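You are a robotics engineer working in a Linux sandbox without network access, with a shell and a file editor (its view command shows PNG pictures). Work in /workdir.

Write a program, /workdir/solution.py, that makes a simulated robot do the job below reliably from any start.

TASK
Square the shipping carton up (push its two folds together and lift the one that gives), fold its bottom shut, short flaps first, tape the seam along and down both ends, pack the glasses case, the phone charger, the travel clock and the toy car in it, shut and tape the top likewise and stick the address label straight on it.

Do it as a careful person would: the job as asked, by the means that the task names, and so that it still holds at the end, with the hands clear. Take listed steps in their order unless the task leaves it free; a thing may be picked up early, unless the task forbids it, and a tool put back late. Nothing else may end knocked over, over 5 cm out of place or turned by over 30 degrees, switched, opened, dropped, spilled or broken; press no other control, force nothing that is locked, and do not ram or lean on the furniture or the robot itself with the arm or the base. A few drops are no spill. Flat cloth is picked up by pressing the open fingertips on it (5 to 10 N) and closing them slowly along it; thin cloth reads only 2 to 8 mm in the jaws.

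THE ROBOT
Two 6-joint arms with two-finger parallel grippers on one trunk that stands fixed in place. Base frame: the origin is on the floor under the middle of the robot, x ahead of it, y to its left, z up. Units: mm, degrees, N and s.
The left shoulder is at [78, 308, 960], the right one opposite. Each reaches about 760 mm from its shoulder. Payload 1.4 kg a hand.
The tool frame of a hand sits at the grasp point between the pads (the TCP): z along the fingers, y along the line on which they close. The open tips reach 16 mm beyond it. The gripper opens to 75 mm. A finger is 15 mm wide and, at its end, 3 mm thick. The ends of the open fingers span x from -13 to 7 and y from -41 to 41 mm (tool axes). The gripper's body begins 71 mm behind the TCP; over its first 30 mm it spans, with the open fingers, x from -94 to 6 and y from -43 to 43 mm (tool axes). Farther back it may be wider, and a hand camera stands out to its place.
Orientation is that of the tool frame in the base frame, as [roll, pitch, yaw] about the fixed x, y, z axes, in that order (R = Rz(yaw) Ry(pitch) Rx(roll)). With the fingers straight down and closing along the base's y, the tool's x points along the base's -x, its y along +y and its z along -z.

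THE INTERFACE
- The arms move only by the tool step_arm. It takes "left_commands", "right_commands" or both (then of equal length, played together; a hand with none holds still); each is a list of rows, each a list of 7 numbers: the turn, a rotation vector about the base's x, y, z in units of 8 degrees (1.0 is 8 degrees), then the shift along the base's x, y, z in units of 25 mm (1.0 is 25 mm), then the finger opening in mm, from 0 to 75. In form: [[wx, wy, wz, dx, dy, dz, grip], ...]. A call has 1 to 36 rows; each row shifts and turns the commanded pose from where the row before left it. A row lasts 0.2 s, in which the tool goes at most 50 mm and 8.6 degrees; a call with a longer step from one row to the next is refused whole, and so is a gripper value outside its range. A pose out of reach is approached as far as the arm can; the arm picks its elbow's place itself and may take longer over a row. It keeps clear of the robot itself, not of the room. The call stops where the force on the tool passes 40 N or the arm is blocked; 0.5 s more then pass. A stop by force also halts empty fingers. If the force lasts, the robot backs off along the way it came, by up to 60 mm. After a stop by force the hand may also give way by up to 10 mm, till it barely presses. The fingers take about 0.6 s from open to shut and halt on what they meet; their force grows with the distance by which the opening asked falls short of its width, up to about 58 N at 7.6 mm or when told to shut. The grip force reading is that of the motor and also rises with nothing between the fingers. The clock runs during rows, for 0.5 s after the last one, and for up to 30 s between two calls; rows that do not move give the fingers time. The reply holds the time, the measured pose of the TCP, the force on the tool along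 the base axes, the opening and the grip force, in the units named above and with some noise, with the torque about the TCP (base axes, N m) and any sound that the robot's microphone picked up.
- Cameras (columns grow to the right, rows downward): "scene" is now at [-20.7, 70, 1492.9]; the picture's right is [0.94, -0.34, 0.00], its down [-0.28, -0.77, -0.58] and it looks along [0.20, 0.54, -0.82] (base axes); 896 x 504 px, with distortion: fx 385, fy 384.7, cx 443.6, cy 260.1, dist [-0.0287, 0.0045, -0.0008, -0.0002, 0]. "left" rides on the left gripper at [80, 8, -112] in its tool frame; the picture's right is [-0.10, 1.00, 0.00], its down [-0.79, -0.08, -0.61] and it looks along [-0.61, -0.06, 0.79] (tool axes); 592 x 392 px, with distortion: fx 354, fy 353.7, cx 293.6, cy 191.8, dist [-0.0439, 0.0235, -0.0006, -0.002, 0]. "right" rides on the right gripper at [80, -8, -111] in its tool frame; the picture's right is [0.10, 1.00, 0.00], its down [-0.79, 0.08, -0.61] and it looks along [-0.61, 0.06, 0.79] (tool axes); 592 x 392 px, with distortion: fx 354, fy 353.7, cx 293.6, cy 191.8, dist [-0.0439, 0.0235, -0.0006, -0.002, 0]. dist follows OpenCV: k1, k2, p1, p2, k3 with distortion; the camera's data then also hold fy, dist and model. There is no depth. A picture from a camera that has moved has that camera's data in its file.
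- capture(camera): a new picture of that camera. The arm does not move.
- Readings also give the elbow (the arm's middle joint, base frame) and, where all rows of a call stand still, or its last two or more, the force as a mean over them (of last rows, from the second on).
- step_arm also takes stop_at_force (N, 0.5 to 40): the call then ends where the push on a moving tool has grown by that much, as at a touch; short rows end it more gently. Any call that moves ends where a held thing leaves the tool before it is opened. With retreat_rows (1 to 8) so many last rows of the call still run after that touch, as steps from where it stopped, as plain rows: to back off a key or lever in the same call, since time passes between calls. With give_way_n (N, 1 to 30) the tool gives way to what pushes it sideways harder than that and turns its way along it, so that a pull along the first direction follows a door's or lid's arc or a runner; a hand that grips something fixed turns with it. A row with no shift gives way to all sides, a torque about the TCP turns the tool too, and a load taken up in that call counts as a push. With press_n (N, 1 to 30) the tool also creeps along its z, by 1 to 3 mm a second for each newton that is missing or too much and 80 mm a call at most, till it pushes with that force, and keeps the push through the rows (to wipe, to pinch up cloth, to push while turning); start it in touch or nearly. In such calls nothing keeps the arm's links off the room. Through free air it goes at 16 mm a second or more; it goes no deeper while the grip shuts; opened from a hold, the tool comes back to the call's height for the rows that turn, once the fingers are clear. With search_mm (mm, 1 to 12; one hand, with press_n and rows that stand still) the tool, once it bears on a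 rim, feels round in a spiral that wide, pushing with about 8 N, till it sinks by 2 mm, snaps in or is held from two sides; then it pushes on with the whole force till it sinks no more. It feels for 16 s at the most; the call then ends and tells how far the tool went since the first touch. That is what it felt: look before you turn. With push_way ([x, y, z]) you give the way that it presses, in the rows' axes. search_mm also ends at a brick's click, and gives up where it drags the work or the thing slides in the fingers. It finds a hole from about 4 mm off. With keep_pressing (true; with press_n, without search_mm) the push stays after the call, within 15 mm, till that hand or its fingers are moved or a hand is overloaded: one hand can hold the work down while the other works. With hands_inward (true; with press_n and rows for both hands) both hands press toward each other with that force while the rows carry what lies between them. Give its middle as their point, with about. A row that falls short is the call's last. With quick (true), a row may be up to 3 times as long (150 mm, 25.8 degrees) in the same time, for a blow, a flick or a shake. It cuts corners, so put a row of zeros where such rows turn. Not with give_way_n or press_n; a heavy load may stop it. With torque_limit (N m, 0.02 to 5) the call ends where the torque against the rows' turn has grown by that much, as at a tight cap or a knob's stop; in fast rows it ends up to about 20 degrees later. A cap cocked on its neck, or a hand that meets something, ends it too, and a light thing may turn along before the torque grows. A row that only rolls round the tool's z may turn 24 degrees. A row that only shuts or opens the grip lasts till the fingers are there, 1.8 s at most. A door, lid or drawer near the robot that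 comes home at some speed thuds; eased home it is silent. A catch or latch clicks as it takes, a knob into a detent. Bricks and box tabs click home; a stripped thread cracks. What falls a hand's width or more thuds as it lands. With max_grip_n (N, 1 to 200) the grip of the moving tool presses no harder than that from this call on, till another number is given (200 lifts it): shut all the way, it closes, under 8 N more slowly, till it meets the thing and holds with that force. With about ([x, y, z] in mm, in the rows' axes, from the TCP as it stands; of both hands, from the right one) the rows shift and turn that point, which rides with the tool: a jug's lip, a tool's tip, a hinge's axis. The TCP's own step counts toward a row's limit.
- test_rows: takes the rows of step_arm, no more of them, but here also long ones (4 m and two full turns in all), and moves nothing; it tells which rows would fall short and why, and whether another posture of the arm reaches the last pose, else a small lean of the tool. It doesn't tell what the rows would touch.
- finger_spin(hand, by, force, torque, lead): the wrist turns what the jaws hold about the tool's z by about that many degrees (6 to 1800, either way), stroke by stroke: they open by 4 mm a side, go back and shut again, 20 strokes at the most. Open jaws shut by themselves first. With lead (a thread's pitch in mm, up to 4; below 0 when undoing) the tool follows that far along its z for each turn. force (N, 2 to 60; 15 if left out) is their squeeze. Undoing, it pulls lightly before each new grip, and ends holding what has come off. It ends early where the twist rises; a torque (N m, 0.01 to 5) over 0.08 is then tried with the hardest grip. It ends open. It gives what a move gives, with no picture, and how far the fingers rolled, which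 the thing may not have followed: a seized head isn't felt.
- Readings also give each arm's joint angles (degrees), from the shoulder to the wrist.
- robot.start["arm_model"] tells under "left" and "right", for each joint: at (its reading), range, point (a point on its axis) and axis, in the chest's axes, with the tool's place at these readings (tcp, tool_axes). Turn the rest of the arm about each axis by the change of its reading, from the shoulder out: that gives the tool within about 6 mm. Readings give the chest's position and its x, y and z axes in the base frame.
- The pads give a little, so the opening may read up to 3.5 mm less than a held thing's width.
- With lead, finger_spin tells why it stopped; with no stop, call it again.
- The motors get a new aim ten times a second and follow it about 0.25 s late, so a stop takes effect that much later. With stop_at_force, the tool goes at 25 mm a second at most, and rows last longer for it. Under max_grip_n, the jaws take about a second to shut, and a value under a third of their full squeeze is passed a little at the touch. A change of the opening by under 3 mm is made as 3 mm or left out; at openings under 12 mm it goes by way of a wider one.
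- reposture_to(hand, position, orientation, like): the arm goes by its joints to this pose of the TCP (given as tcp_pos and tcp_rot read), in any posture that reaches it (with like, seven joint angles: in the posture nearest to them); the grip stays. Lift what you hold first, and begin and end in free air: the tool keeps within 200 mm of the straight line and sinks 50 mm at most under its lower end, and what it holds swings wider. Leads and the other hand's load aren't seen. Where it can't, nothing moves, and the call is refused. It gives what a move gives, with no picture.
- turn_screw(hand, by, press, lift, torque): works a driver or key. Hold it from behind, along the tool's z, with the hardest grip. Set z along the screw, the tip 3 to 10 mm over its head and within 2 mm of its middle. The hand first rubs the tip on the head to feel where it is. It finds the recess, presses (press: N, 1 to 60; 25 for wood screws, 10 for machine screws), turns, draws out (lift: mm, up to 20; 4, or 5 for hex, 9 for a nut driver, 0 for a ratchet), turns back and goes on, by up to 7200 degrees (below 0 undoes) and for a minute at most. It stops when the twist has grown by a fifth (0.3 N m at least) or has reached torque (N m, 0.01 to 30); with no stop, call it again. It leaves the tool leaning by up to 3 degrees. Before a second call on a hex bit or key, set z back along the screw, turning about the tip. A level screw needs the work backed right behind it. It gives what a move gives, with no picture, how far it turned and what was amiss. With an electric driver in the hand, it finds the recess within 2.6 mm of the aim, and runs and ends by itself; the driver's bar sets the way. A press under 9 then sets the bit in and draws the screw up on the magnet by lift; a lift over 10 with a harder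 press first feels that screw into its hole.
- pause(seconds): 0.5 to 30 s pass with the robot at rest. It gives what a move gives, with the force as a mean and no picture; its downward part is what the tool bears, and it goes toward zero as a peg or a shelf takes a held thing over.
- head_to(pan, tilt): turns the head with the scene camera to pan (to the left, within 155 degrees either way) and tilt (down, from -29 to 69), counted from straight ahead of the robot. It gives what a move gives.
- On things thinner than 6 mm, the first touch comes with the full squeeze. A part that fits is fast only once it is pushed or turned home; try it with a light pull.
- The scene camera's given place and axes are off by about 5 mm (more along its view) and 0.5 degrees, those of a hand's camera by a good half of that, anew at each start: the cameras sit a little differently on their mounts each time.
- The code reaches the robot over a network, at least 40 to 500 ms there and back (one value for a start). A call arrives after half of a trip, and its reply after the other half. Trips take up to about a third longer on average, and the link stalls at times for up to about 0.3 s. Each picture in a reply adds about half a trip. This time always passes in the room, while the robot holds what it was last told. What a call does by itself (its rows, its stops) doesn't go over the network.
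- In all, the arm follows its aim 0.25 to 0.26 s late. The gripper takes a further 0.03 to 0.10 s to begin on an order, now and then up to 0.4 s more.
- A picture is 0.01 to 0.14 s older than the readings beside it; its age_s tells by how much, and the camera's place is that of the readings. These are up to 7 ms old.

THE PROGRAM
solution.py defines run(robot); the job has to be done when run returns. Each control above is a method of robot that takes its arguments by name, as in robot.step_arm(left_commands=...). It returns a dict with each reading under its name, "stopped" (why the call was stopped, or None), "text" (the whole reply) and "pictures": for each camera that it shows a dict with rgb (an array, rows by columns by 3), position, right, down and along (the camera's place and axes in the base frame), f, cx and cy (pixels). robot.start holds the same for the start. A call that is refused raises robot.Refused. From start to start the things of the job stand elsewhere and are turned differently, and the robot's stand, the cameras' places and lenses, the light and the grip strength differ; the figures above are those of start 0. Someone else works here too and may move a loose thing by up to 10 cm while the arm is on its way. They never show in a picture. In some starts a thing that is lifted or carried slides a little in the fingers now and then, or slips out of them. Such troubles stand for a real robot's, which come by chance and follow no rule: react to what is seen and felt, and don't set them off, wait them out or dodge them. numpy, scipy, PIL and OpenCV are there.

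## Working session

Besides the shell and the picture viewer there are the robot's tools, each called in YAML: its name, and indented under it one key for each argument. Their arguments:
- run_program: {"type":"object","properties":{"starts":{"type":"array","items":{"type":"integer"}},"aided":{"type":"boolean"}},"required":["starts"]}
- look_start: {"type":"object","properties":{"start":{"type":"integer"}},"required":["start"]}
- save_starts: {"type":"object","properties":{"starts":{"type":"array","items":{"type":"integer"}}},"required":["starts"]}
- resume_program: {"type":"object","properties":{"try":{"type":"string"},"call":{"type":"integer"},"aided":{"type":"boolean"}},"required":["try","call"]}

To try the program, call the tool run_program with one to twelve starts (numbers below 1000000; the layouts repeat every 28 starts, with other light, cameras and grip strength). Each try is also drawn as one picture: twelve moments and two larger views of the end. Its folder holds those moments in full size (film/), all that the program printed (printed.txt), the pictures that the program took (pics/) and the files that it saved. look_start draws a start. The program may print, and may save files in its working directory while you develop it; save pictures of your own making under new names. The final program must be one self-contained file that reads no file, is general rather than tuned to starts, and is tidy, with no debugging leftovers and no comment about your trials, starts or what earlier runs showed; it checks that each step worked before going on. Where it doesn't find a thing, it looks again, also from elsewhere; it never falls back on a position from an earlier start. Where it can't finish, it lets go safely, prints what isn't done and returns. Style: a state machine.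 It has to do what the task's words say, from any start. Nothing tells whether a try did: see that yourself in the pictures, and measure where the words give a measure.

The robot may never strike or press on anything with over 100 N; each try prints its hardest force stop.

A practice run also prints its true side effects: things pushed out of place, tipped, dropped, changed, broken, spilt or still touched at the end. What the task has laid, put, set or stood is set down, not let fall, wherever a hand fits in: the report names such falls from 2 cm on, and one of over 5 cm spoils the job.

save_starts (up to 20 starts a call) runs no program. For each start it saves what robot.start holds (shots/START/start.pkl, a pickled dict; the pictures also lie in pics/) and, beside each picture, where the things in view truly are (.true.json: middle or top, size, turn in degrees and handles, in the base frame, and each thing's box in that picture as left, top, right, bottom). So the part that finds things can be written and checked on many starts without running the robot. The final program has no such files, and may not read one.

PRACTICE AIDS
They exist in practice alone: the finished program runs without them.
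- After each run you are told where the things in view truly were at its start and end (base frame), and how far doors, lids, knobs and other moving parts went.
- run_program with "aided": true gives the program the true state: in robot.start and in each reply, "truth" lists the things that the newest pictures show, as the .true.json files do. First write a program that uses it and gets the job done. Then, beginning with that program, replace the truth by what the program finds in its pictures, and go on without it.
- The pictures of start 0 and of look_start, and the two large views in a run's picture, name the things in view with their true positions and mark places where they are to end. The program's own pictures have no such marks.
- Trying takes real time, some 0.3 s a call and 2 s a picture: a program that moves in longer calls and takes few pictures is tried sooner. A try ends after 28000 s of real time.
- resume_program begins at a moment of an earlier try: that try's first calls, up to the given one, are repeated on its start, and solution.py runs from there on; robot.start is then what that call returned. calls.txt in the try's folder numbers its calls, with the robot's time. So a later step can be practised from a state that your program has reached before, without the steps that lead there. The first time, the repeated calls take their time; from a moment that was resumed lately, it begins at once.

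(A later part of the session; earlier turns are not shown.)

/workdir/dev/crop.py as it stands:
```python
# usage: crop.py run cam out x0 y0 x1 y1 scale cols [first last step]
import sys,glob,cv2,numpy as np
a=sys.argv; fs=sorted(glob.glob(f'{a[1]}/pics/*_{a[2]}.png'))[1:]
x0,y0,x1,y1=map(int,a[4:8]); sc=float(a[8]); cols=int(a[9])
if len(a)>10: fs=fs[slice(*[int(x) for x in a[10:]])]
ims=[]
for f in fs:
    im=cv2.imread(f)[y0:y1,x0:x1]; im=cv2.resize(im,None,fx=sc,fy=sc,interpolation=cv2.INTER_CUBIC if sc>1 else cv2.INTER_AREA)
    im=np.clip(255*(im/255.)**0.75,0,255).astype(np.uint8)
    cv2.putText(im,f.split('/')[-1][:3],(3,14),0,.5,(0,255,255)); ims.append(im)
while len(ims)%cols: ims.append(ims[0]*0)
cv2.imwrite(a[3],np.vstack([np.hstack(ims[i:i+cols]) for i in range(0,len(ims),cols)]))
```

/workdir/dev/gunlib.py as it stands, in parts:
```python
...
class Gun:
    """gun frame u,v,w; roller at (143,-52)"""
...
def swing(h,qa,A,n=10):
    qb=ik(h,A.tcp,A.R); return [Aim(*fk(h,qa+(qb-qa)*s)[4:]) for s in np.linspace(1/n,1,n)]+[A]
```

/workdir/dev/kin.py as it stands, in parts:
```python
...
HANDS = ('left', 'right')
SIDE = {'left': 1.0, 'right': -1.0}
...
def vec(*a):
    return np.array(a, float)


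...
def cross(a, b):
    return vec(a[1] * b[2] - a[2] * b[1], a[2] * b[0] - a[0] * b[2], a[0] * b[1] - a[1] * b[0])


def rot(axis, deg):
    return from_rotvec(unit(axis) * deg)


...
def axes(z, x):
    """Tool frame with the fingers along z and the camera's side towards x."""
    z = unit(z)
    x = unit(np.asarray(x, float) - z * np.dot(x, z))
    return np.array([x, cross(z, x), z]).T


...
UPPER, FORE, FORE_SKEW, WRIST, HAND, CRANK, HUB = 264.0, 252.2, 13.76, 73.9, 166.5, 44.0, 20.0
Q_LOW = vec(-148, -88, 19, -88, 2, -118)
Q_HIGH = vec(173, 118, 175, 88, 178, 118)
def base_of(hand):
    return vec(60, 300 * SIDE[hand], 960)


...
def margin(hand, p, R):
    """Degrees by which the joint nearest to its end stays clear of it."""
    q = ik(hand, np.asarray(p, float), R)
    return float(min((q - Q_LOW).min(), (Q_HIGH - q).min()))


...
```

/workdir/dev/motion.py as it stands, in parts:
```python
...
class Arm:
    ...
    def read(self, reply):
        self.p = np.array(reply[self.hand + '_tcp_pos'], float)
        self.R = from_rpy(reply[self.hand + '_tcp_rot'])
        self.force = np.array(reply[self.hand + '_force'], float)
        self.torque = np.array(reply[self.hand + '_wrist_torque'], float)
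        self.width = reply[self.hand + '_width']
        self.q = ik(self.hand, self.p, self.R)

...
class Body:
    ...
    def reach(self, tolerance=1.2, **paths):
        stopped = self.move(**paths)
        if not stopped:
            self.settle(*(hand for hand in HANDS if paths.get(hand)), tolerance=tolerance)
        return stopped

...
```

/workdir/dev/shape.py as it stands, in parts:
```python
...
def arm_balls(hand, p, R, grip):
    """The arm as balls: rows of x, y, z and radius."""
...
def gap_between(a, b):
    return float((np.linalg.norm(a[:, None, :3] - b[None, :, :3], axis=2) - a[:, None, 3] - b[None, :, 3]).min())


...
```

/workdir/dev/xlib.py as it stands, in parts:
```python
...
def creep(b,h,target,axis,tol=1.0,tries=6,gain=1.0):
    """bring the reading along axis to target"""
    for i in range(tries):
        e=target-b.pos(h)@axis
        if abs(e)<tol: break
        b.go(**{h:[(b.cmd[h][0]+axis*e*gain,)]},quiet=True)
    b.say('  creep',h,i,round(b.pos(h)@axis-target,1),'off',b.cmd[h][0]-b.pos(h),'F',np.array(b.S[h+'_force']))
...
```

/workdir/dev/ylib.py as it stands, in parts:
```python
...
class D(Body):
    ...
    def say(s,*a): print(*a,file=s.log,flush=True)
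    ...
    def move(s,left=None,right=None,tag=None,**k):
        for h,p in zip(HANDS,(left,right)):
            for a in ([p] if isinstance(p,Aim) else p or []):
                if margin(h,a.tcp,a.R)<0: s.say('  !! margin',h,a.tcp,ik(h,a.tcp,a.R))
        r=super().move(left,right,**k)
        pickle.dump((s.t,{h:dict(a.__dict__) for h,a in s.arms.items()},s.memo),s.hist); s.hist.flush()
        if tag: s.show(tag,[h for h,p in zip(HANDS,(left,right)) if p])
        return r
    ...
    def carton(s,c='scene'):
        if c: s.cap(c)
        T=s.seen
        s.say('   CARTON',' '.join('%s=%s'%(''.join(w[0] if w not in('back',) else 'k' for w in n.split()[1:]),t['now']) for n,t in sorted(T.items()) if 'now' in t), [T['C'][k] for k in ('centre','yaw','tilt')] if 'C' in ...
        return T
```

```bash
cd /workdir && d=$(ls -d runs/* | tail -1); cut -c1-200 $d/log.txt | grep -v "mean force"; python3 dev/crop.py $d scene /tmp/a.png 220 100 540 380 0.8 4
```

```text
   CARTON kbf=-1.3 fbf=0.4 lbf=0.2 ltf=0.0 lw=79.9 rbf=-0.0 rw=79.9 [[363.0, 52.0, 866.0], -90.0, 90]
ready 239.4 l [435.9 191.3 963.2] e [-3.1  0.3  5.2] [-0.   0.7  0.5] F [-1.7  0.6 -0.1] w 0.0 q [ 8. 20. 83. 62. 76. 13.]
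ready 239.4 r [436.3 -97.7 961.5] e [-2.7 -0.7  3.5] [ 0.8 -0.4 -0.2] F [-3.7 -1.4 -1.8] w 0.0 q [21. 24. 78. 59. 79. 25.]
   CARTON kbf=-1.3 kw=100.1 fbf=0.4 lbf=0.2 ltf=0.0 lw=79.9 rbf=-0.0 rtf=-0.0 rw=79.9 [[363.0, 52.0, 866.0], -90.0, 90]
fold 45 246.1 r [435.  -46.7 947.6] e [-4.  -2.3 -1.4] [-0.3  0.8 -0.6] F [-2.1 -3.  -0.1] w 0.0 q [28. 30. 72. 59. 82. 32.]
   CARTON kbf=-1.3 kw=100.1 fbf=0.4 lbf=0.2 ltf=0.0 lw=79.9 rbf=1.9 rtf=-0.0 rw=79.9 [[362.0, 74.0, 866.0], -88.0, 90]
   CARTON kbf=-1.3 kw=100.1 fbf=0.4 lbf=0.2 ltf=0.0 lw=79.9 rbf=1.5 rtf=-0.0 rw=79.9 [[362.0, 75.0, 866.0], -88.0, 90]
fold 90 252.0 r [438.3 -31.4 920.2] e [-0.7 -4.4  1.2] [-0.2  0.1 -1. ] F [ 0.8 -0.5  0.2] w 0.0 q [30. 32. 76. 53. 83. 34.]
   CARTON kbf=-1.3 kw=99.9 fbf=0.4 lbf=0.4 ltf=0.0 lw=80.1 rbf=4.6 rtf=-0.0 rw=80.1 [[363.0, 86.0, 866.0], -86.0, 90]
   CARTON kbf=-1.3 kw=99.8 fbf=0.4 lbf=0.5 ltf=0.0 lw=80.2 rbf=1.5 rtf=-0.0 rw=80.2 [[363.0, 86.0, 866.0], -86.0, 90]
fold 120 259.9 r [439.9 -31.  911.3] e [ 0.9 -0.9 15.6] [ 1.2 -0.2 -0.8] F [ 1.4 -1.5  9.4] w 0.0 q [29. 31. 79. 49. 82. 34.]
   CARTON kbf=-1.3 kw=99.7 fbf=0.4 lbf=0.6 ltf=0.0 lw=80.3 rbf=4.4 rtf=-0.0 rw=80.3 [[364.0, 87.0, 866.0], -86.0, 90]
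   CARTON kbf=-1.3 kw=98.2 fbf=0.4 lbf=1.5 ltf=0.0 lw=81.8 rbf=1.5 rtf=-0.0 rw=81.8 [[363.0, 86.0, 866.0], -86.0, 90]
fold 150 269.4 r [441.  -32.1 912.2] e [ 2.  12.2 35.2] [ 4.7 -1.8 -0.6] F [ 0.  -0.2 10.2] w 0.0 q [28. 28. 84. 44. 79. 33.]
   CARTON kbf=-1.3 kw=98.2 fbf=0.4 lbf=1.5 ltf=0.0 lw=81.8 rbf=-0.6 rtf=-0.0 rw=81.8 [[364.0, 86.0, 866.0], -86.0, 90]
   CARTON kbf=-1.3 kw=98.1 fbf=0.4 lbf=1.5 ltf=0.0 lw=81.9 rbf=1.5 rtf=-0.0 rw=81.9 [[364.0, 86.0, 866.0], -86.0, 90]
   CARTON kbf=-1.3 kw=98.1 fbf=0.4 lbf=1.5 ltf=0.0 lw=81.9 rbf=1.5 rtf=-0.0 rw=81.9 [[364.0, 86.0, 866.0], -86.0, 90]
fold left 291.6 l [445.7 123.7 913.2] e [ 6.7  0.4 36.1] [-2.4 -2.5  0.8] F [-0.5  4.7 16.5] w 0.0 q [17. 22. 92. 44. 77. 22.]
   CARTON kbf=-1.3 kw=103.9 fbf=0.4 lbf=1.7 ltf=0.0 lw=76.1 rbf=5.0 rtf=-0.0 rw=76.1 [[369.0, 22.0, 866.0], -83.0, 90]
   CARTON kbf=-1.3 kw=103.9 fbf=0.4 lbf=1.6 ltf=0.0 lw=76.1 rbf=4.9 rtf=-0.0 rw=76.1 [[369.0, 22.0, 866.0], -83.0, 90]
   CARTON kbf=-1.3 kw=107.6 fbf=0.4 lbf=1.5 ltf=0.0 lw=72.4 rbf=2.2 rtf=-0.0 rw=72.4 [[361.0, 23.0, 866.0], -78.0, 90]
```

View /tmp/a.png

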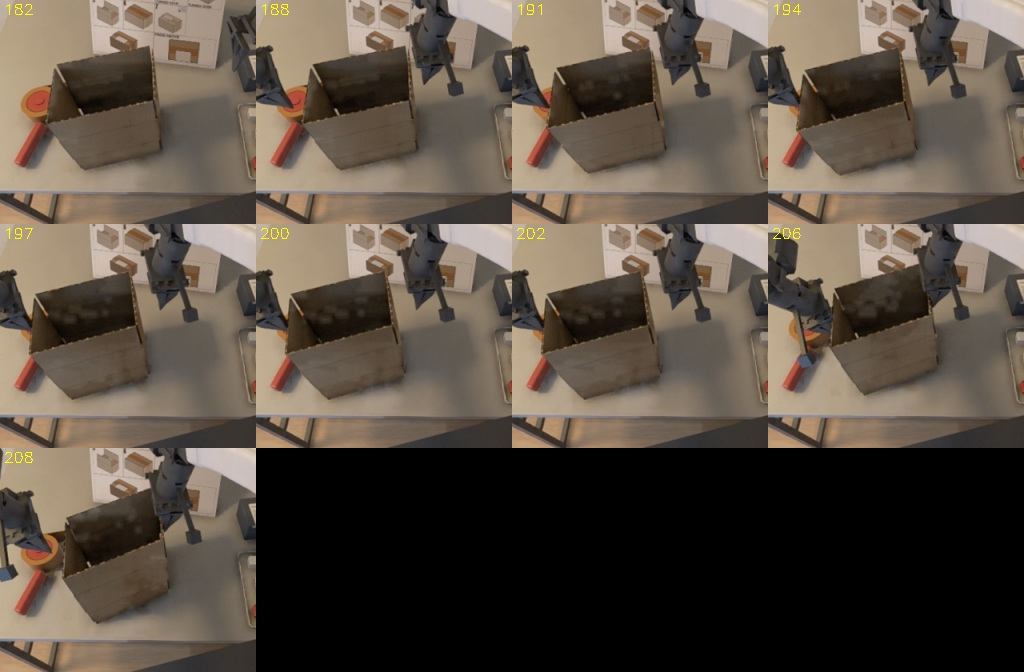

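```bash
cd /workdir && cat > solution.py <<'E'
import sys; sys.path.insert(0,'/workdir/dev')
from gunlib import *
def run(robot):
    b=D(robot,'033_start27')
    def F(name,d,ln=.3):
        t=b.T['C %s bottom flap'%name]; H=vec(*t['pivot']); R=axes(d*ln+X*.25-Z,-X)
        def at(ph,rho=58,off=6): 
            a=np.radians(ph); return Aim(H+rho*(Z*np.cos(a)+d*np.sin(a))+off*(Z*np.sin(a)-d*np.cos(a)),R,TIP,grip=0)
        return at
    b.move(left=swing('left',b.left.q,Aim(vec(430,250,1020),axes(-Y*.3+X*.4-Z,-X),TIP,grip=0),3)); b.carton(); b.say(b.T['C left bottom flap'])
    L,R=F('left',-Y,.7),F('right',Y)
    b.reach(left=[L(0,off=40),L(0,-25,25),L(0,-25,0)],right=[R(0,off=100),R(0,off=25)],tag='ready'); b.carton()
    for top in (45,90,120,150):
        for p in range(15,top+1,15):
            b.move(right=R(p),step=8,rest=2,tag='fold %d'%p if p>top-45 else None)
            if p>top-45: b.carton(None)
        b.move(right=[R(p,off=10) for p in range(top,-1,-15)],step=12); b.carton()
    robot.pause(seconds=10); b.carton()
    b.move(right=[R(p) for p in range(0,151,15)],step=8,tag='fold'); b.carton(None); robot.pause(seconds=10); b.carton()
    b.move(right=[R(p,off=10) for p in range(150,-1,-15)],step=12); b.carton()
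E
```

```text
(no output)
```

resume_program:
  try: "033_start27"
  call: 145
  aided: true

```text
start 27: the program ran to its end; ended at 336 s after 50 calls; force stops 0; side effects: none; picture: runs/035_start27/film.png
truly, at the start (base frame, mm): shipping carton middle [448.0, 25.0, 742.0], turned -88.0 degrees; glasses case middle [306.0, -433.0, 762.0], turned 170.0 degrees; shipping carton inside top [404.0, 24.0, 818.0], turned -88.0 degrees; phone charger middle [401.0, -361.0, 758.0], turned 164.0 degrees; travel clock middle [328.0, -342.0, 772.0], turned 173.0 degrees; toy car middle [252.0, -325.0, 763.0], turned 171.0 degrees; address label middle [514.0, -417.0, 815.0], turned -96.0 degrees; lost property tray middle [316.0, -388.0, 747.0], turned 168.0 degrees; shipping carton left bottom flap middle [362.0, 58.0, 748.0], turned to 0.0 degrees (shut 90.0, open 0.0); shipping carton front bottom flap middle [359.0, 22.0, 742.0], turned to 0.0 degrees (shut 90.0, open 0.0); shipping carton back bottom flap middle [364.0, -127.0, 751.0], turned to 0.0 degrees (shut 90.0, open 0.0); shipping carton right bottom flap middle [369.0, -162.0, 744.0], turned to -0.0 degrees (shut 90.0, open 0.0); shipping carton left wall middle [447.0, 60.0, 748.0], turned to 2.0 degrees (shut 90.0, open 0.0); shipping carton right wall middle [453.0, -160.0, 744.0], turned to 2.0 degrees (shut 90.0, open 0.0); label feeder middle [540.0, -420.0, 777.0], turned -96.0 degrees; shipping carton back wall middle [452.0, -125.0, 751.0], turned to 178.0 degrees (shut 90.0, open 0.0)
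truly, at the end (base frame, mm): shipping carton middle [372.0, 28.0, 866.0], turned -87.0 degrees; glasses case middle [306.0, -433.0, 762.0], turned 170.0 degrees; shipping carton inside top [448.0, 32.0, 911.0], turned -87.0 degrees; phone charger middle [401.0, -361.0, 758.0], turned 164.0 degrees; travel clock middle [328.0, -342.0, 772.0], turned 173.0 degrees; toy car middle [252.0, -325.0, 763.0], turned 171.0 degrees; address label middle [514.0, -417.0, 815.0], turned -96.0 degrees; shipping carton left wall middle [443.0, 140.0, 866.0], turned to 87.4 degrees (shut 90.0, open 0.0); shipping carton left bottom flap middle [443.0, 140.0, 951.0], turned to 0.3 degrees (shut 90.0, open 0.0); shipping carton right bottom flap middle [453.0, -47.0, 923.0], turned to 74.5 degrees (shut 90.0, open 0.0); shipping carton right wall middle [454.0, -83.0, 866.0], turned to 87.4 degrees (shut 90.0, open 0.0); shipping carton left top flap middle [443.0, 140.0, 782.0], turned to 0.0 degrees (shut 90.0, open 0.0); shipping carton front bottom flap middle [372.0, 28.0, 955.0], turned to 0.7 degrees (shut 90.0, open 0.0); shipping carton back bottom flap middle [528.0, 29.0, 955.0], turned to -4.6 degrees (shut 90.0, open 0.0); shipping carton back wall middle [525.0, 29.0, 866.0], turned to 92.6 degrees (shut 90.0, open 0.0); shipping carton front top flap middle [371.0, 28.0, 778.0], turned to -0.2 degrees (shut 90.0, open 0.0)
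truly, parts that move: shipping carton left bottom flap turns from 90 (shut) to 0 (open) degrees: 0 at the start, 0 to 0.3 on the way, 0.3 at the end; shipping carton front bottom flap turns from 90 (shut) to 0 (open) degrees: 0 at the start, 0 to 1.3 on the way, 0.7 at the end; shipping carton back bottom flap turns from 90 (shut) to 0 (open) degrees: 0 at the start, -16 to 0 on the way, -4.6 at the end; shipping carton right bottom flap turns from 90 (shut) to 0 (open) degrees: -0 at the start, -0 to 133.4 on the way, 74.5 at the end; shipping carton left wall turns from 90 (shut) to 0 (open) degrees: 2 at the start, 2 to 87.5 on the way, 87.4 at the end; shipping carton right wall turns from 90 (shut) to 0 (open) degrees: 2 at the start, 2 to 87.5 on the way, 87.4 at the end; shipping carton back wall turns from 90 (shut) to 0 (open) degrees: 178 at the start, 92.5 to 178 on the way, 92.6 at the end; shipping carton left top flap turns from 90 (shut) to 0 (open) degrees: 0 at the start, 0 to 0 on the way, 0 at the end
```

```bash
cd /workdir && d=$(ls -d runs/* | tail -1); cut -c1-250 $d/log.txt | sed -e 's/ w [0-9.]* q.*//; s/[lr]tf=[-0-9.]* //g; s/[kl]w=[-0-9.]* //g'; python3 dev/crop.py $d scene /tmp/a.png 220 100 540 380 0.8 4
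```

```text
   CARTON kbf=-1.3 fbf=0.4 lbf=0.2 rbf=-0.0 rw=79.9 [[363.0, 52.0, 866.0], -90.0, 90]
{'name': 'shipping carton left bottom flap', 'centre': [439.0, 151.0, 951.0], 'handles': [[462.0, 147.0, 981.0]], 'moves': 'turns', 'axis': [0.99, -0.17, 0.0], 'pivot': [439.0, 151.0, 913.0], 'now': 0.2, 'shut_open': [90.0, 0.0]}
ready 239.6 l [437.1 152.  897.3] e [-1.9  1.   9.3] [0.1 0.6 0.3] F [0.2 0.8 0.3]
ready 239.6 r [437.9 -96.5 975.4] e [-1.1  0.5  4.4] [ 0.9 -0.4  0.1] F [-2.7 -1.  -1.6]
   CARTON kbf=-1.3 fbf=0.4 ftf=0.6 lbf=0.2 rbf=-0.0 rw=79.9 [[363.0, 49.0, 866.0], -89.0, 90]
fold 15 246.2 r [439.2 -70.2 971.5] e [ 0.2 -7.4  1. ] [-0.8 -0.2 -0.5] F [-3.  -2.9 -0.4]
   CARTON kbf=-1.3 fbf=0.4 ftf=0.6 lbf=0.2 rbf=4.6 rw=79.9 [[363.0, 49.0, 866.0], -89.0, 90]
fold 30 247.7 r [441.7 -62.6 969.4] e [  2.7 -14.4   3.1] [-2.2 -0.7 -1. ] F [ 0.1 -3.6  1. ]
   CARTON kbf=-1.3 fbf=0.4 ftf=0.6 lbf=0.2 rbf=10.4 rw=80.1 [[364.0, 49.0, 866.0], -89.0, 90]
fold 45 249.3 r [441.5 -56.1 963.4] e [  2.5 -20.9   5.2] [-3.2 -0.9 -1.6] F [ 0.  -5.2  1.2]
   CARTON kbf=-1.3 fbf=0.4 ftf=0.7 lbf=0.2 rbf=13.8 rw=80.7 [[365.0, 51.0, 866.0], -88.0, 90]
   CARTON kbf=-1.3 fbf=0.4 ftf=0.7 lbf=0.2 rbf=1.4 rw=81.4 [[363.0, 51.0, 866.0], -89.0, 90]
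fold 60 258.2 r [440.  -52.6 953.3] e [  1.  -27.8   6.1] [-4.1 -0.6 -1.7] F [-0.5 -4.9  2.3]
   CARTON kbf=-1.3 fbf=0.4 ftf=0.7 lbf=0.2 rbf=18.3 rw=81.0 [[365.0, 52.0, 866.0], -88.0, 90]
fold 75 259.7 r [441.  -46.9 947.9] e [  2.  -29.4  14.1] [-4.1 -1.2 -1.6] F [-0.7 -5.3  6. ]
   CARTON kbf=-2.4 fbf=0.4 lbf=0.2 rbf=25.9 rw=79.5 [[366.0, 56.0, 866.0], -88.0, 90]
fold 90 261.3 r [440.5 -47.8 938.5] e [  1.5 -33.8  19.5] [-4.7 -1.2 -1.8] F [ 1.  -6.7 10.6]
   CARTON kbf=-3.8 fbf=0.4 lbf=0.2 rbf=31.7 rw=79.4 [[366.0, 56.0, 866.0], -88.0, 90]
   CARTON kbf=-3.8 fbf=0.4 ftf=0.6 lbf=0.2 rbf=13.5 rw=79.3 [[366.0, 51.0, 866.0], -86.0, 90]
fold 90 274.6 r [442.8 -26.7 946.7] e [  3.8 -12.7  27.7] [-0.7 -2.6 -1.1] F [-0.9 -4.2 12. ]
   CARTON kbf=-11.3 fbf=0.4 lbf=0.2 rbf=52.6 rw=78.9 [[368.0, 51.0, 866.0], -86.0, 90]
fold 105 276.1 r [444.9 -23.5 942.1] e [ 5.9 -9.  38.4] [ 0.2 -3.1 -1. ] F [-0.5 -4.3 15.6]
   CARTON kbf=-14.9 fbf=0.4 lbf=0.2 rbf=59.2 rw=79.1 [[370.0, 51.0, 866.0], -86.0, 90]
fold 120 277.7 r [448.1 -22.9 940.3] e [ 9.1 -4.1 51.1] [ 2.4 -4.3 -0.8] F [-2.2 -6.1 16.9]
   CARTON kbf=-16.0 fbf=0.4 lbf=0.2 rbf=61.2 rw=79.2 [[373.0, 51.0, 866.0], -86.0, 90]
   CARTON kbf=-4.6 fbf=0.4 ftf=-0.7 lbf=0.2 rbf=32.0 rw=84.0 [[370.0, 45.0, 866.0], -87.0, 90]
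fold 120 295.0 r [442.5 -17.2 906.2] e [ 3.5  1.6 17. ] [ 1.2 -1.5  0.2] F [-0.4 -0.5  3.9]
   CARTON kbf=-4.7 fbf=0.4 lbf=0.2 rbf=107.4 rw=87.5 [[374.0, 41.0, 866.0], -87.0, 90]
fold 135 296.6 r [444.8 -15.5 895.1] e [ 5.8 11.3 18.8] [ 2.7 -1.9  0.5] F [-1.4  0.5  2.2]
   CARTON kbf=-4.7 fbf=0.4 lbf=0.2 rbf=117.5 rw=87.5 [[374.0, 40.0, 866.0], -86.0, 90]
fold 150 298.1 r [445.6 -24.5 881.3] e [ 6.6 13.3 15.5] [ 2.9 -1.8  0.5] F [2.5 1.9 2.2]
   CARTON kbf=-4.7 fbf=0.4 lbf=0.2 rbf=133.4 rw=86.5 [[374.0, 40.0, 866.0], -86.0, 90]
   CARTON kbf=-4.6 fbf=1.3 ftf=-0.4 lbf=0.3 rbf=72.4 rw=87.4 [[372.0, 35.0, 866.0], -88.0, 90]
   CARTON kbf=-4.6 fbf=1.3 ftf=-0.4 lbf=0.3 rbf=72.4 rw=87.4 [[372.0, 35.0, 866.0], -88.0, 90]
fold 319.6 r [442.4 -23.9 883. ] e [ 3.4 13.9 17.3] [ 3.  -1.4  0.6] F [3.8 2.  4.1]
   CARTON kbf=-4.6 fbf=0.9 lbf=0.3 rbf=127.5 rw=86.8 [[373.0, 33.0, 869.0], -88.0, 90]
   CARTON kbf=-4.6 fbf=0.7 lbf=0.3 rbf=127.4 rw=86.8 [[373.0, 33.0, 869.0], -88.0, 90]
   CARTON kbf=-4.6 fbf=0.7 ftf=-0.2 lbf=0.3 rbf=74.5 rw=87.4 [[372.0, 28.0, 866.0], -87.0, 90]
```

View /tmp/a.png

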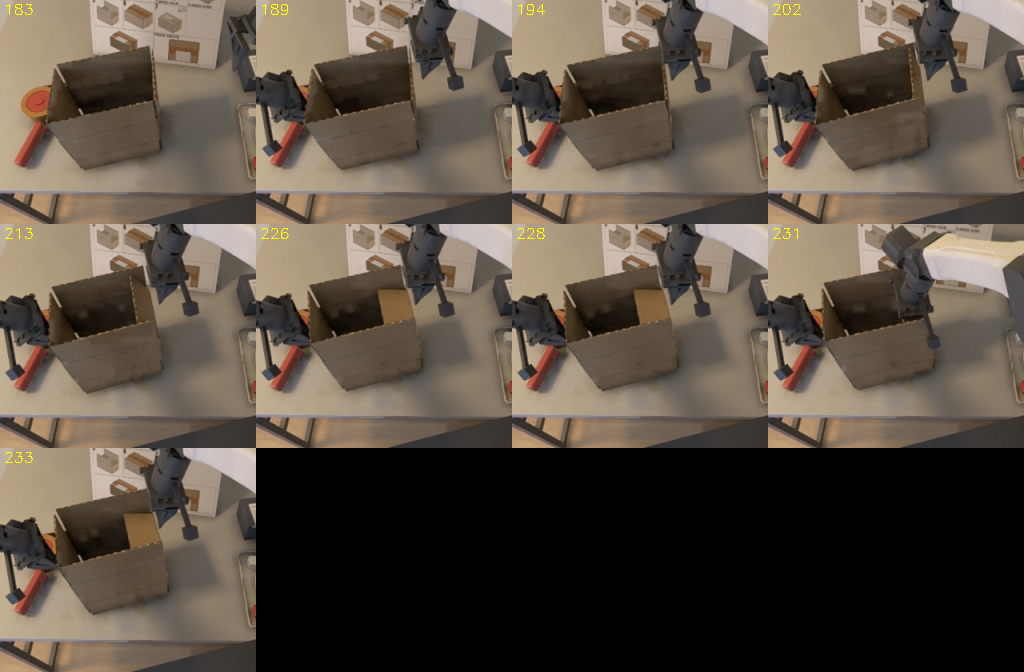

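```bash
cd /workdir
cat > dev/vk.py <<'E'
# vectorised ik margin
import sys; sys.path.insert(0,'/workdir/dev')
from kin import *
def vik(hand,p,R):
    s=SIDE[hand]; z,x=R[...,2],R[...,0]; c=p-HAND*z-CRANK*x-base_of(hand); z=np.broadcast_to(z,c.shape); x=np.broadcast_to(x,c.shape)
    phi=np.arctan2(c[...,1],c[...,0]); o=0*phi; r=np.stack([np.cos(phi),np.sin(phi),o],-1); t=np.stack([-np.sin(phi),np.cos(phi),o],-1)
    dot=lambda a,b:(a*b).sum(-1)
    side=np.arcsin(np.clip(dot(z,t),-1,1)); a=np.arctan2(dot(z,r),z[...,2])%(2*np.pi)
    n=-np.cos(a)[...,None]*r+np.sin(a)[...,None]*Z; roll=np.degrees(np.arctan2(dot(np.cross(-n,x),z),dot(-n,x)))
    wr,wz=dot(c,r)-HUB-WRIST*np.sin(a),c[...,2]-WRIST*np.cos(a); d=np.hypot(wr,wz)
    bend=np.arccos(np.clip((d*d-UPPER**2-FORE**2)/(2*UPPER*FORE),-1,1))
    q2=np.degrees(np.arctan2(wr,wz)-np.arctan2(FORE*np.sin(bend),UPPER+FORE*np.cos(bend))); q4=np.degrees(bend)+FORE_SKEW
    q5=np.degrees(a)-q2-q4; q4=q4-np.maximum(0,d-UPPER-FORE)
    return np.stack([-s*np.degrees(phi),q2,q4,q5,90+s*np.degrees(side),-s*roll],-1)
def vmargin(hand,p,R):
    q=vik(hand,p,R); return np.minimum(q-Q_LOW,Q_HIGH-q).min(-1)
E
cat > dev/k5.py <<'E'
from vk import *
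from gunlib import Gun
xs=np.arange(350,601,50); ys=np.arange(-150,301,50)
Cg=np.stack(np.meshgrid(xs,ys,[0],indexing='ij'),-1)[:,:,0].astype(float)
def mm(h,t,sg,tau,betas=((40,),(45,),(45,35))):
    g=Gun(t,sg); tr=rot(Z,tau)@X; m=99
    for top in (917,848):
        for (s,dz),bs in zip(((-126,-45),(-126,13),(126,13),(126,-45)),(betas[0],betas[1],betas[1],betas[2])):
            for be in bs:
                A=g.at(tr*s+Z*(top+dz),be,tr); m=np.minimum(m,vmargin(h,A.tcp+Cg,A.R))
    return m
if __name__=='__main__':
  for h in HANDS:
    for sg in (1,-1):
        print(h,sg,'tau:',*['%4d'%a for a in range(-60,241,15)])
        for t in (-45,-30,-15,0,15,30,45,60):
            print('   t %4d  '%t,*['%4d'%(mm(h,t,sg,a)>8).sum() for a in range(-60,241,15)])
E
cd dev && python3 k5.py | sed 's/   0/   ./g'
```

```text
left 1 tau:  -60  -45  -30  -15    .   15   30   45   60   75   90  105  120  135  150  165  180  195  210  225  240
   t  -45      .    .    .    .    .    .    .    .    .    .    .    .    .    .    .    .    .    .    .    .    .
   t  -30      .    .    .    .    .    .    .    .    .    .    .    .    .    .    .    .    .    .    .    .    .
   t  -15      .    .    .    .    .    .    .    .    .    .    .    .    .    .    .    .    .    .    .    .    .
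   t    .      .    .    .    .    .    .    .    .    .    .    .    .    .    .    .    .    .    .    .    .    .
   t   15      .    .    .    .    .    .    .    .    .    .    .    3    4    4    6    2    .    .    .    .    .
   t   30      .    .    .    .    .    .    .    .    .    .    .    4    9    9    8    4    .    .    .    .    .
   t   45      .    .    .    .    .    .    .    .    .    .    .    5   13   13   11    6    .    .    .    .    .
   t   60      .    .    .    .    .    .    .    .    .    .    .    3   12   14   13    9    2    .    .    .    .
left -1 tau:  -60  -45  -30  -15    .   15   30   45   60   75   90  105  120  135  150  165  180  195  210  225  240
   t  -45      .    .    .    .    .    .    .    .    .    .    .    .    .    .    .    .    .    .    .    .    .
   t  -30      .    .    .    .    .    .    .    1    2    .    .    .    .    .    .    .    .    .    .    .    .
   t  -15      .    .    .    .    .    1    5   10   15   10    1    .    .    .    .    .    .    .    .    .    .
   t    .      .    .    .    .    .    9   20   34   51   51   44   33   16    4    1    .    .    .    .    .    .
   t   15      .    .    .    .    .    .    8   21   41   57   55   47   31   15    5    1    .    .    .    .    .
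   t   30      .    .    .    .    .    .    .    9   24   45   58   57   47   27   14    4    .    .    .    .    .
   t   45      .    .    .    .    .    .    .    .    8   23   40   53   48   32   17    7    .    .    .    .    .
   t   60      .    .    .    .    .    .    .    .    .    8   20   33   44   34   23   11    2    .    .    .    .
right 1 tau:  -60  -45  -30  -15    .   15   30   45   60   75   90  105  120  135  150  165  180  195  210  225  240
   t  -45      .    .    .    .    .    .    .    .    .    .    .    .    .    .    .    .    .    .    .    .    .
   t  -30      .    .    .    .    .    .    .    .    .    .    .    .    .    .    .    .    .    .    .    .    .
   t  -15      .    .    .    .    .    .    .    .    .    .    .    .    .    .    .    .    .    .    .    .    .
   t    .      .    .    .    .    .    .    .    .    .    .    .    .    .    .    .    .    .    .    .    .    .
   t   15      .    .    .    .    .    .    .    .    .    .    .    .    .    .    .    .    5    5    4    .    .
   t   30      .    .    .    .    .    .    .    .    .    .    .    .    .    .    .    .    8    9    7    2    .
   t   45      .    .    .    .    .    .    .    .    .    .    .    .    .    .    .    .    8   13   13    4    .
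   t   60      .    .    .    .    .    .    .    .    .    .    .    .    .    .    .    .    5   12   14    8    1
right -1 tau:  -60  -45  -30  -15    .   15   30   45   60   75   90  105  120  135  150  165  180  195  210  225  240
   t  -45      .    .    .    .    .    .    .    .    .    .    .    .    .    .    1    .    .    .    .    .    .
   t  -30      .    .    .    .    .    .    .    .    .    .    .    .    1    3    7    1    .    .    .    .    .
   t  -15      .    .    .    .    .    .    .    .    .    .    2    6   11   19   23   16    4    .    .    .    .
   t    .      .    .    .    .    .    .    .    .    .    3   12   21   31   39   47   42   30   15    5    .    .
   t   15      .    .    .    .    .    .    .    .    .    .    3   14   23   35   47   47   39   26   11    1    .
   t   30      .    .    .    .    .    .    .    .    .    .    .    2   13   27   39   47   45   29   15    2    .
   t   45      .    .    .    .    .    .    .    .    .    .    .    .    1   13   28   38   41   31   18    5    .
   t   60      .    .    .    .    .    .    .    .    .    .    .    .    .    2   11   23   32   33   22    8    1
```

```bash
cd /workdir
cat > solution.py <<'E'
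import sys; sys.path.insert(0,'/workdir/dev')
from gunlib import *
def run(robot):
    b=D(robot,'035_start27')
    def F(name,d,R,along=0):
        t=b.T['C %s bottom flap'%name]; H=vec(*t['pivot'])+Y*along
        def at(ph,rho=58,off=6,f=0): 
            a=np.radians(ph); n=Z*np.sin(a)-d*np.cos(a); return Aim(H+rho*(Z*np.cos(a)+d*np.sin(a))+off*n,R,TIP,-n*f,grip=0)
        return at
    b.carton()
    L,R=F('left',-Y,axes(X*.25-Y*.1-Z,-X)),F('right',Y,axes(Y*.7+X*.25-Z,-X))
    b.reach(left=[b.left.aim.by(Y*25),L(0,off=25)],right=[R(0,off=40),R(0,-25,25),R(0,-25,0)],tag='ready'); b.carton()
    for ps in ((0,15,30),(45,60,75,90),(105,120,135),(150,),(165,),(180,)):
        b.move(left=[L(p,f=3.5) for p in ps],right=R(0,-25,0,f=4*max(0,np.cos(np.radians(ps[-1])))) if ps[-1]<100 else None,step=8,tag='fold %d'%ps[-1]); b.carton(None)
        if ps[-1]==90:
            b.move(right=[R(0,-25,20),R(0,30,10),R(0,30,-5),R(0,2,-5).by(push=-Z*8)])
    b.move(left=[L(p,off=10) for p in range(165,-1,-15)],step=12); b.move(right=R(0,60,30)); b.carton()
    L,R=F('back',-X,axes(X*.45-Y*.5-Z,-X),50),F('front',X,axes(Y*.5+X*.3-Z,-X),-50)
    b.reach(left=[L(0,110,0).by(Y*100),L(0,110,30),L(0,58,30)],right=[R(0,110,0).by(-Y*100),R(0,110,60),R(0,58,40)],tag='ready'); b.carton()
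E
python3 - <<'E'
import sys; sys.path.insert(0,'/workdir/dev')
from gunlib import *
from shape import *
for pl,pr in (((555,80,1027),(312,-22,1027)),((535,80,975),(360,-22,975)),((470,80,923),(430,-22,923))):
    a=Aim(vec(*pl),axes(X*.45-Y*.5-Z,-X),TIP); c=Aim(vec(*pr),axes(Y*.5+X*.3-Z,-X),TIP)
    print(margin('left',a.tcp,a.R),margin('right',c.tcp,c.R),gap_between(arm_balls('left',a.tcp,a.R,0),arm_balls('right',c.tcp,c.R,0)))
E
tail -1 runs/035_start27/calls.txt
cat > dev/lg.sh <<'E'
d=$(ls -d /workdir/runs/* | tail -1); cut -c1-${1:-250} $d/log.txt | sed -e 's/ q \[.*//; s/[lr]tf=-\?0\.[0-9] //g; s/[kl]w=[-0-9.]* //g; s/  */ /g'
E
chmod +x dev/lg.sh
```

```text
-12.280319881288213 32.15099923567713 148.20492016456998
33.417151885004444 42.091167557470214 130.90452905762217
54.03210866371812 47.92607174619732 96.71847126943032
195 336.1 s capture
```

```bash
cd /workdir && python3 - <<'E'
s=open('solution.py').read(); s=s[:s.index("    L,R=F('back'")]; open('solution.py','w').write(s)
E
```

```text
(no output)
```

resume_program:
  try: "035_start27"
  call: 195
  aided: true

```text
start 27: the program ran to its end; ended at 364 s after 17 calls; force stops 0; side effects: none; picture: runs/036_start27/film.png
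truly, at the start (base frame, mm): shipping carton middle [448.0, 25.0, 742.0], turned -88.0 degrees; glasses case middle [306.0, -433.0, 762.0], turned 170.0 degrees; shipping carton inside top [404.0, 24.0, 818.0], turned -88.0 degrees; phone charger middle [401.0, -361.0, 758.0], turned 164.0 degrees; travel clock middle [328.0, -342.0, 772.0], turned 173.0 degrees; toy car middle [252.0, -325.0, 763.0], turned 171.0 degrees; address label middle [514.0, -417.0, 815.0], turned -96.0 degrees; lost property tray middle [316.0, -388.0, 747.0], turned 168.0 degrees; shipping carton left bottom flap middle [362.0, 58.0, 748.0], turned to 0.0 degrees (shut 90.0, open 0.0); shipping carton front bottom flap middle [359.0, 22.0, 742.0], turned to 0.0 degrees (shut 90.0, open 0.0); shipping carton back bottom flap middle [364.0, -127.0, 751.0], turned to 0.0 degrees (shut 90.0, open 0.0); shipping carton right bottom flap middle [369.0, -162.0, 744.0], turned to -0.0 degrees (shut 90.0, open 0.0); shipping carton left wall middle [447.0, 60.0, 748.0], turned to 2.0 degrees (shut 90.0, open 0.0); shipping carton right wall middle [453.0, -160.0, 744.0], turned to 2.0 degrees (shut 90.0, open 0.0); label feeder middle [540.0, -420.0, 777.0], turned -96.0 degrees; shipping carton back wall middle [452.0, -125.0, 751.0], turned to 178.0 degrees (shut 90.0, open 0.0)
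truly, at the end (base frame, mm): shipping carton middle [395.0, 37.0, 866.0], turned -76.0 degrees; glasses case middle [306.0, -433.0, 762.0], turned 170.0 degrees; shipping carton inside top [470.0, 55.0, 911.0], turned -76.0 degrees; phone charger middle [401.0, -361.0, 758.0], turned 164.0 degrees; travel clock middle [328.0, -342.0, 772.0], turned 173.0 degrees; toy car middle [252.0, -325.0, 763.0], turned 171.0 degrees; address label middle [514.0, -417.0, 815.0], turned -96.0 degrees; shipping carton left bottom flap middle [451.0, 124.0, 917.0], turned to 84.8 degrees (shut 90.0, open 0.0); shipping carton left wall middle [444.0, 161.0, 866.0], turned to 87.4 degrees (shut 90.0, open 0.0); shipping carton right bottom flap middle [490.0, -20.0, 924.0], turned to 74.4 degrees (shut 90.0, open 0.0); shipping carton front bottom flap middle [395.0, 37.0, 955.0], turned to 0.0 degrees (shut 90.0, open 0.0); shipping carton right wall middle [497.0, -56.0, 866.0], turned to 87.4 degrees (shut 90.0, open 0.0); shipping carton back bottom flap middle [549.0, 68.0, 955.0], turned to -4.6 degrees (shut 90.0, open 0.0); shipping carton back wall middle [546.0, 67.0, 866.0], turned to 92.6 degrees (shut 90.0, open 0.0); shipping carton left top flap middle [444.0, 161.0, 782.0], turned to 0.0 degrees (shut 90.0, open 0.0); shipping carton right top flap middle [497.0, -56.0, 782.0], turned to -0.0 degrees (shut 90.0, open 0.0)
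truly, parts that move: shipping carton left bottom flap turns from 90 (shut) to 0 (open) degrees: 0 at the start, 0 to 150 on the way, 84.8 at the end; shipping carton front bottom flap turns from 90 (shut) to 0 (open) degrees: 0 at the start, -1.6 to 1.3 on the way, 0 at the end; shipping carton back bottom flap turns from 90 (shut) to 0 (open) degrees: 0 at the start, -16 to 0 on the way, -4.6 at the end; shipping carton right bottom flap turns from 90 (shut) to 0 (open) degrees: -0 at the start, -0 to 133.4 on the way, 74.4 at the end; shipping carton left wall turns from 90 (shut) to 0 (open) degrees: 2 at the start, 2 to 87.7 on the way, 87.4 at the end; shipping carton right wall turns from 90 (shut) to 0 (open) degrees: 2 at the start, 2 to 87.7 on the way, 87.4 at the end; shipping carton back wall turns from 90 (shut) to 0 (open) degrees: 178 at the start, 92.3 to 178 on the way, 92.6 at the end; shipping carton left top flap turns from 90 (shut) to 0 (open) degrees: 0 at the start, 0 to 0 on the way, 0 at the end
```

```bash
cd /workdir && d=$(ls -d runs/* | tail -1); dev/lg.sh; python3 dev/crop.py $d scene /tmp/a.png 220 100 540 380 0.9 3
```

```text
 CARTON kbf=-4.6 fbf=0.7 ftf=-0.2 lbf=0.3 rbf=74.5 rw=87.4 [[372.0, 28.0, 866.0], -87.0, 90]
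ready 339.3 l [447.9 163.2 966.2] e [ 4.9 -1.8 -4.8] [ 0.2 0.2 -0.4] F [-0.6 -0.1 -0.3] w 0.0
ready 339.3 r [455.5 -82.5 891.7] e [2.5 0.5 3.7] [ 0.1 -0.5 0.1] F [-3.1 -1.3 -0.5] w 0.0
 CARTON kbf=-4.6 ktf=1.2 fbf=0.7 lbf=0.3 rbf=74.4 rw=87.4 [[371.0, 31.0, 866.0], -88.0, 90]
fold 30 345.8 l [445.2 121.4 969.8] e [2.2 5.2 3.5] [ 0.5 -0.6 0.1] F [-2.2 4.9 2.3] w 0.0
fold 30 345.8 r [452.6 -78.2 890.9] e [-0.4 4.8 2.9] [ 1.3 -0.3 0.8] F [-0.6 -2. 0.6] w 0.0
 CARTON kbf=-4.6 ktf=1.2 fbf=0.7 lbf=23.2 rbf=74.4 rw=87.7 [[373.0, 35.0, 866.0], -88.0, 90]
fold 90 348.1 l [443.6 91.2 927.3] e [0.6 9.2 8.3] [ 1.5 -0.7 0.1] F [0. 0.7 6.4] w 0.0
fold 90 348.1 r [454.9 -88.1 887.3] e [ 1.9 -5.1 -0.7] [-0.4 -0.1 -0.3] F [-1.2 -0.6 -0.5] w 0.0
 CARTON kbf=-4.6 fbf=-1.6 lbf=76.9 rbf=74.4 rw=87.1 [[373.0, 26.0, 866.0], -88.0, 90]
fold 135 352.4 l [443.7 98.7 884. ] e [0.7 3.9 7.8] [ 0.4 -0.8 0.4] F [ 1.1 -1.6 3.3] w 0.0
 CARTON kbf=-4.6 fbf=-1.5 lbf=134.3 rbf=74.6 rw=87.5 [[374.0, 25.0, 866.0], -88.0, 90]
fold 150 353.6 l [442.9 105.8 874.5] e [-0.1 -0. 8.7] [-0.1 -0.9 0.4] F [ 0.3 -2.3 2.2] w 0.0
 CARTON kbf=-4.6 fbf=-1.5 lbf=147.0 rbf=74.6 rw=87.3 [[375.0, 26.0, 866.0], -88.0, 90]
fold 165 354.8 l [442.7 124.8 873.7] e [-0.3 5.7 15.2] [-0.2 -0.9 0.6] F [ 1.3 -2.3 5.4] w 0.0
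 CARTON kbf=-4.6 fbf=-0.9 lbf=147.4 rbf=74.4 rw=86.8 [[384.0, 41.0, 871.0], -82.0, 90]
fold 180 356.0 l [442. 140.5 872.8] e [-1. 6.5 17.8] [ 0.3 -0.9 0.6] F [ 2.9 -1.8 6.7] w 0.0
 CARTON kbf=-4.6 fbf=0.6 lbf=150.0 rbf=74.4 rw=87.2 [[391.0, 50.0, 876.0], -77.0, 90]
 CARTON kbf=-4.6 fbf=0.0 lbf=84.8 rbf=74.4 rw=87.4 [[395.0, 37.0, 866.0], -76.0, 90]
```

View /tmp/a.png

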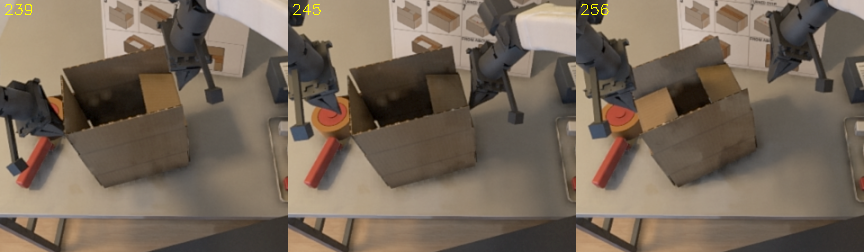

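```bash
cd /workdir && cp solution.py dev/e36.py && cat > solution.py <<'E'
import sys; sys.path.insert(0,'/workdir/dev')
from gunlib import *
def F(H,d,R):
    def at(ph,rho=62,off=6,f=0): 
        a=np.radians(ph); n=Z*np.sin(a)-d*np.cos(a); return Aim(H+rho*(Z*np.cos(a)+d*np.sin(a))+off*n,R,TIP,-n*f,grip=0)
    return at
u=rot(Z,-76)@X; v=cross(Z,u)
L,R=F(vec(546,67,917)-u*10,-v,axes(v*.2+u*.9-Z,-v)),F(vec(395,37,917)+u*15,v,axes(-u*.6+v*.3-Z,-v))
def run(robot):
    b=D(robot,'036_start27')
    b.reach(left=[L(0,90,-40).by(-u*150),L(0,70,25).by(-u*150),L(0,62,25)],right=[R(0,90,-40).by(u*150),R(0,70,60).by(u*150),R(0,62,30)],tag='ready'); b.carton()
    for ps in ((0,),(10,),(20,),(30,),(45,),(60,),(75,),(90,)):
        b.move(left=[L(p,f=5) for p in ps],right=[R(p,f=5) for p in ps],step=8,tag='fold %d'%ps[-1]); b.carton('scene' if ps[0] in(30,90) else None)
    b.move(left=[L(p,off=10) for p in range(90,14,-15)],right=[R(p,off=10) for p in range(90,14,-15)],step=12); b.carton()
if __name__=='__main__':
  from shape import *
  for a,c in ((L(0,90,-40).by(-u*150),R(0,90,-40).by(u*150)),(L(0,70,25).by(-u*150),R(0,70,60).by(u*150)),(L(0,62,25),R(0,62,30)),(L(45),R(45)),(L(90),R(90))):
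    print(margin('left',a.tcp,a.R),margin('right',c.tcp,c.R),gap_between(arm_balls('left',a.tcp,a.R,0),arm_balls('right',c.tcp,c.R,0)))
E
python3 solution.py; tail -1 runs/036_start27/calls.txt
```

```text
27.27460236757645 11.038001518056035 315.83416066796235
21.533046133091162 26.88095853048432 384.24674450417416
24.63866720213099 37.819450382945234 105.69415919866037
47.118580990167814 31.029850907339778 55.57781293971982
57.724732260569894 36.219755263382154 23.129128278136882
212 363.4 s capture
```

resume_program:
  try: "036_start27"
  call: 212
  aided: true

```text
start 27: the program ran to its end; ended at 387 s after 18 calls; force stops 0; side effects: lp carton back bottom is still touched; lp carton front bottom is still touched; picture: runs/037_start27/film.png
truly, at the start (base frame, mm): shipping carton middle [448.0, 25.0, 742.0], turned -88.0 degrees; glasses case middle [306.0, -433.0, 762.0], turned 170.0 degrees; shipping carton inside top [404.0, 24.0, 818.0], turned -88.0 degrees; phone charger middle [401.0, -361.0, 758.0], turned 164.0 degrees; travel clock middle [328.0, -342.0, 772.0], turned 173.0 degrees; toy car middle [252.0, -325.0, 763.0], turned 171.0 degrees; address label middle [514.0, -417.0, 815.0], turned -96.0 degrees; lost property tray middle [316.0, -388.0, 747.0], turned 168.0 degrees; shipping carton left bottom flap middle [362.0, 58.0, 748.0], turned to 0.0 degrees (shut 90.0, open 0.0); shipping carton front bottom flap middle [359.0, 22.0, 742.0], turned to 0.0 degrees (shut 90.0, open 0.0); shipping carton back bottom flap middle [364.0, -127.0, 751.0], turned to 0.0 degrees (shut 90.0, open 0.0); shipping carton right bottom flap middle [369.0, -162.0, 744.0], turned to -0.0 degrees (shut 90.0, open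 0.0); shipping carton left wall middle [447.0, 60.0, 748.0], turned to 2.0 degrees (shut 90.0, open 0.0); shipping carton right wall middle [453.0, -160.0, 744.0], turned to 2.0 degrees (shut 90.0, open 0.0); label feeder middle [540.0, -420.0, 777.0], turned -96.0 degrees; shipping carton back wall middle [452.0, -125.0, 751.0], turned to 178.0 degrees (shut 90.0, open 0.0)
truly, at the end (base frame, mm): shipping carton middle [397.0, 32.0, 866.0], turned -72.0 degrees; phone charger middle [401.0, -361.0, 758.0], turned 164.0 degrees; travel clock middle [328.0, -342.0, 772.0], turned 173.0 degrees; toy car middle [252.0, -325.0, 763.0], turned 171.0 degrees; shipping carton back bottom flap middle [541.0, 75.0, 955.0], turned to 4.9 degrees (shut 90.0, open 0.0); shipping carton front bottom flap middle [405.0, 34.0, 955.0], turned to 11.7 degrees (shut 90.0, open 0.0); shipping carton right bottom flap middle [495.0, -17.0, 922.0], turned to 77.0 degrees (shut 90.0, open 0.0); shipping carton left bottom flap middle [447.0, 124.0, 917.0], turned to 84.8 degrees (shut 90.0, open 0.0); shipping carton back wall middle [544.0, 76.0, 866.0], turned to 91.7 degrees (shut 90.0, open 0.0); shipping carton left wall middle [436.0, 160.0, 866.0], turned to 88.3 degrees (shut 90.0, open 0.0); shipping carton right wall middle [506.0, -52.0, 866.0], turned to 88.3 degrees (shut 90.0, open 0.0); shipping carton front top flap middle [399.0, 32.0, 778.0], turned to 2.1 degrees (shut 90.0, open 0.0); shipping carton left top flap middle [436.0, 160.0, 782.0], turned to 0.0 degrees (shut 90.0, open 0.0); shipping carton right top flap middle [506.0, -52.0, 782.0], turned to -0.0 degrees (shut 90.0, open 0.0); red tape gun middle [549.0, 262.0, 769.0], turned -29.0 degrees; carton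 leaflet middle [784.0, -144.0, 873.0], turned -114.0 degrees
truly, parts that move: shipping carton left bottom flap turns from 90 (shut) to 0 (open) degrees: 0 at the start, 0 to 150 on the way, 84.8 at the end; shipping carton front bottom flap turns from 90 (shut) to 0 (open) degrees: 0 at the start, -1.6 to 18.2 on the way, 11.7 at the end; shipping carton back bottom flap turns from 90 (shut) to 0 (open) degrees: 0 at the start, -4.6 to 8.4 on the way, 4.9 at the end; shipping carton right bottom flap turns from 90 (shut) to 0 (open) degrees: -0 at the start, -0 to 77 on the way, 77 at the end; shipping carton left wall turns from 90 (shut) to 0 (open) degrees: 2 at the start, 2 to 89.3 on the way, 88.3 at the end; shipping carton right wall turns from 90 (shut) to 0 (open) degrees: 2 at the start, 2 to 89.3 on the way, 88.3 at the end; shipping carton back wall turns from 90 (shut) to 0 (open) degrees: 178 at the start, 90.7 to 178 on the way, 91.7 at the end; shipping carton left top flap turns from 90 (shut) to 0 (open) degrees: 0 at the start, 0 to 0 on the way, 0 at the end
```

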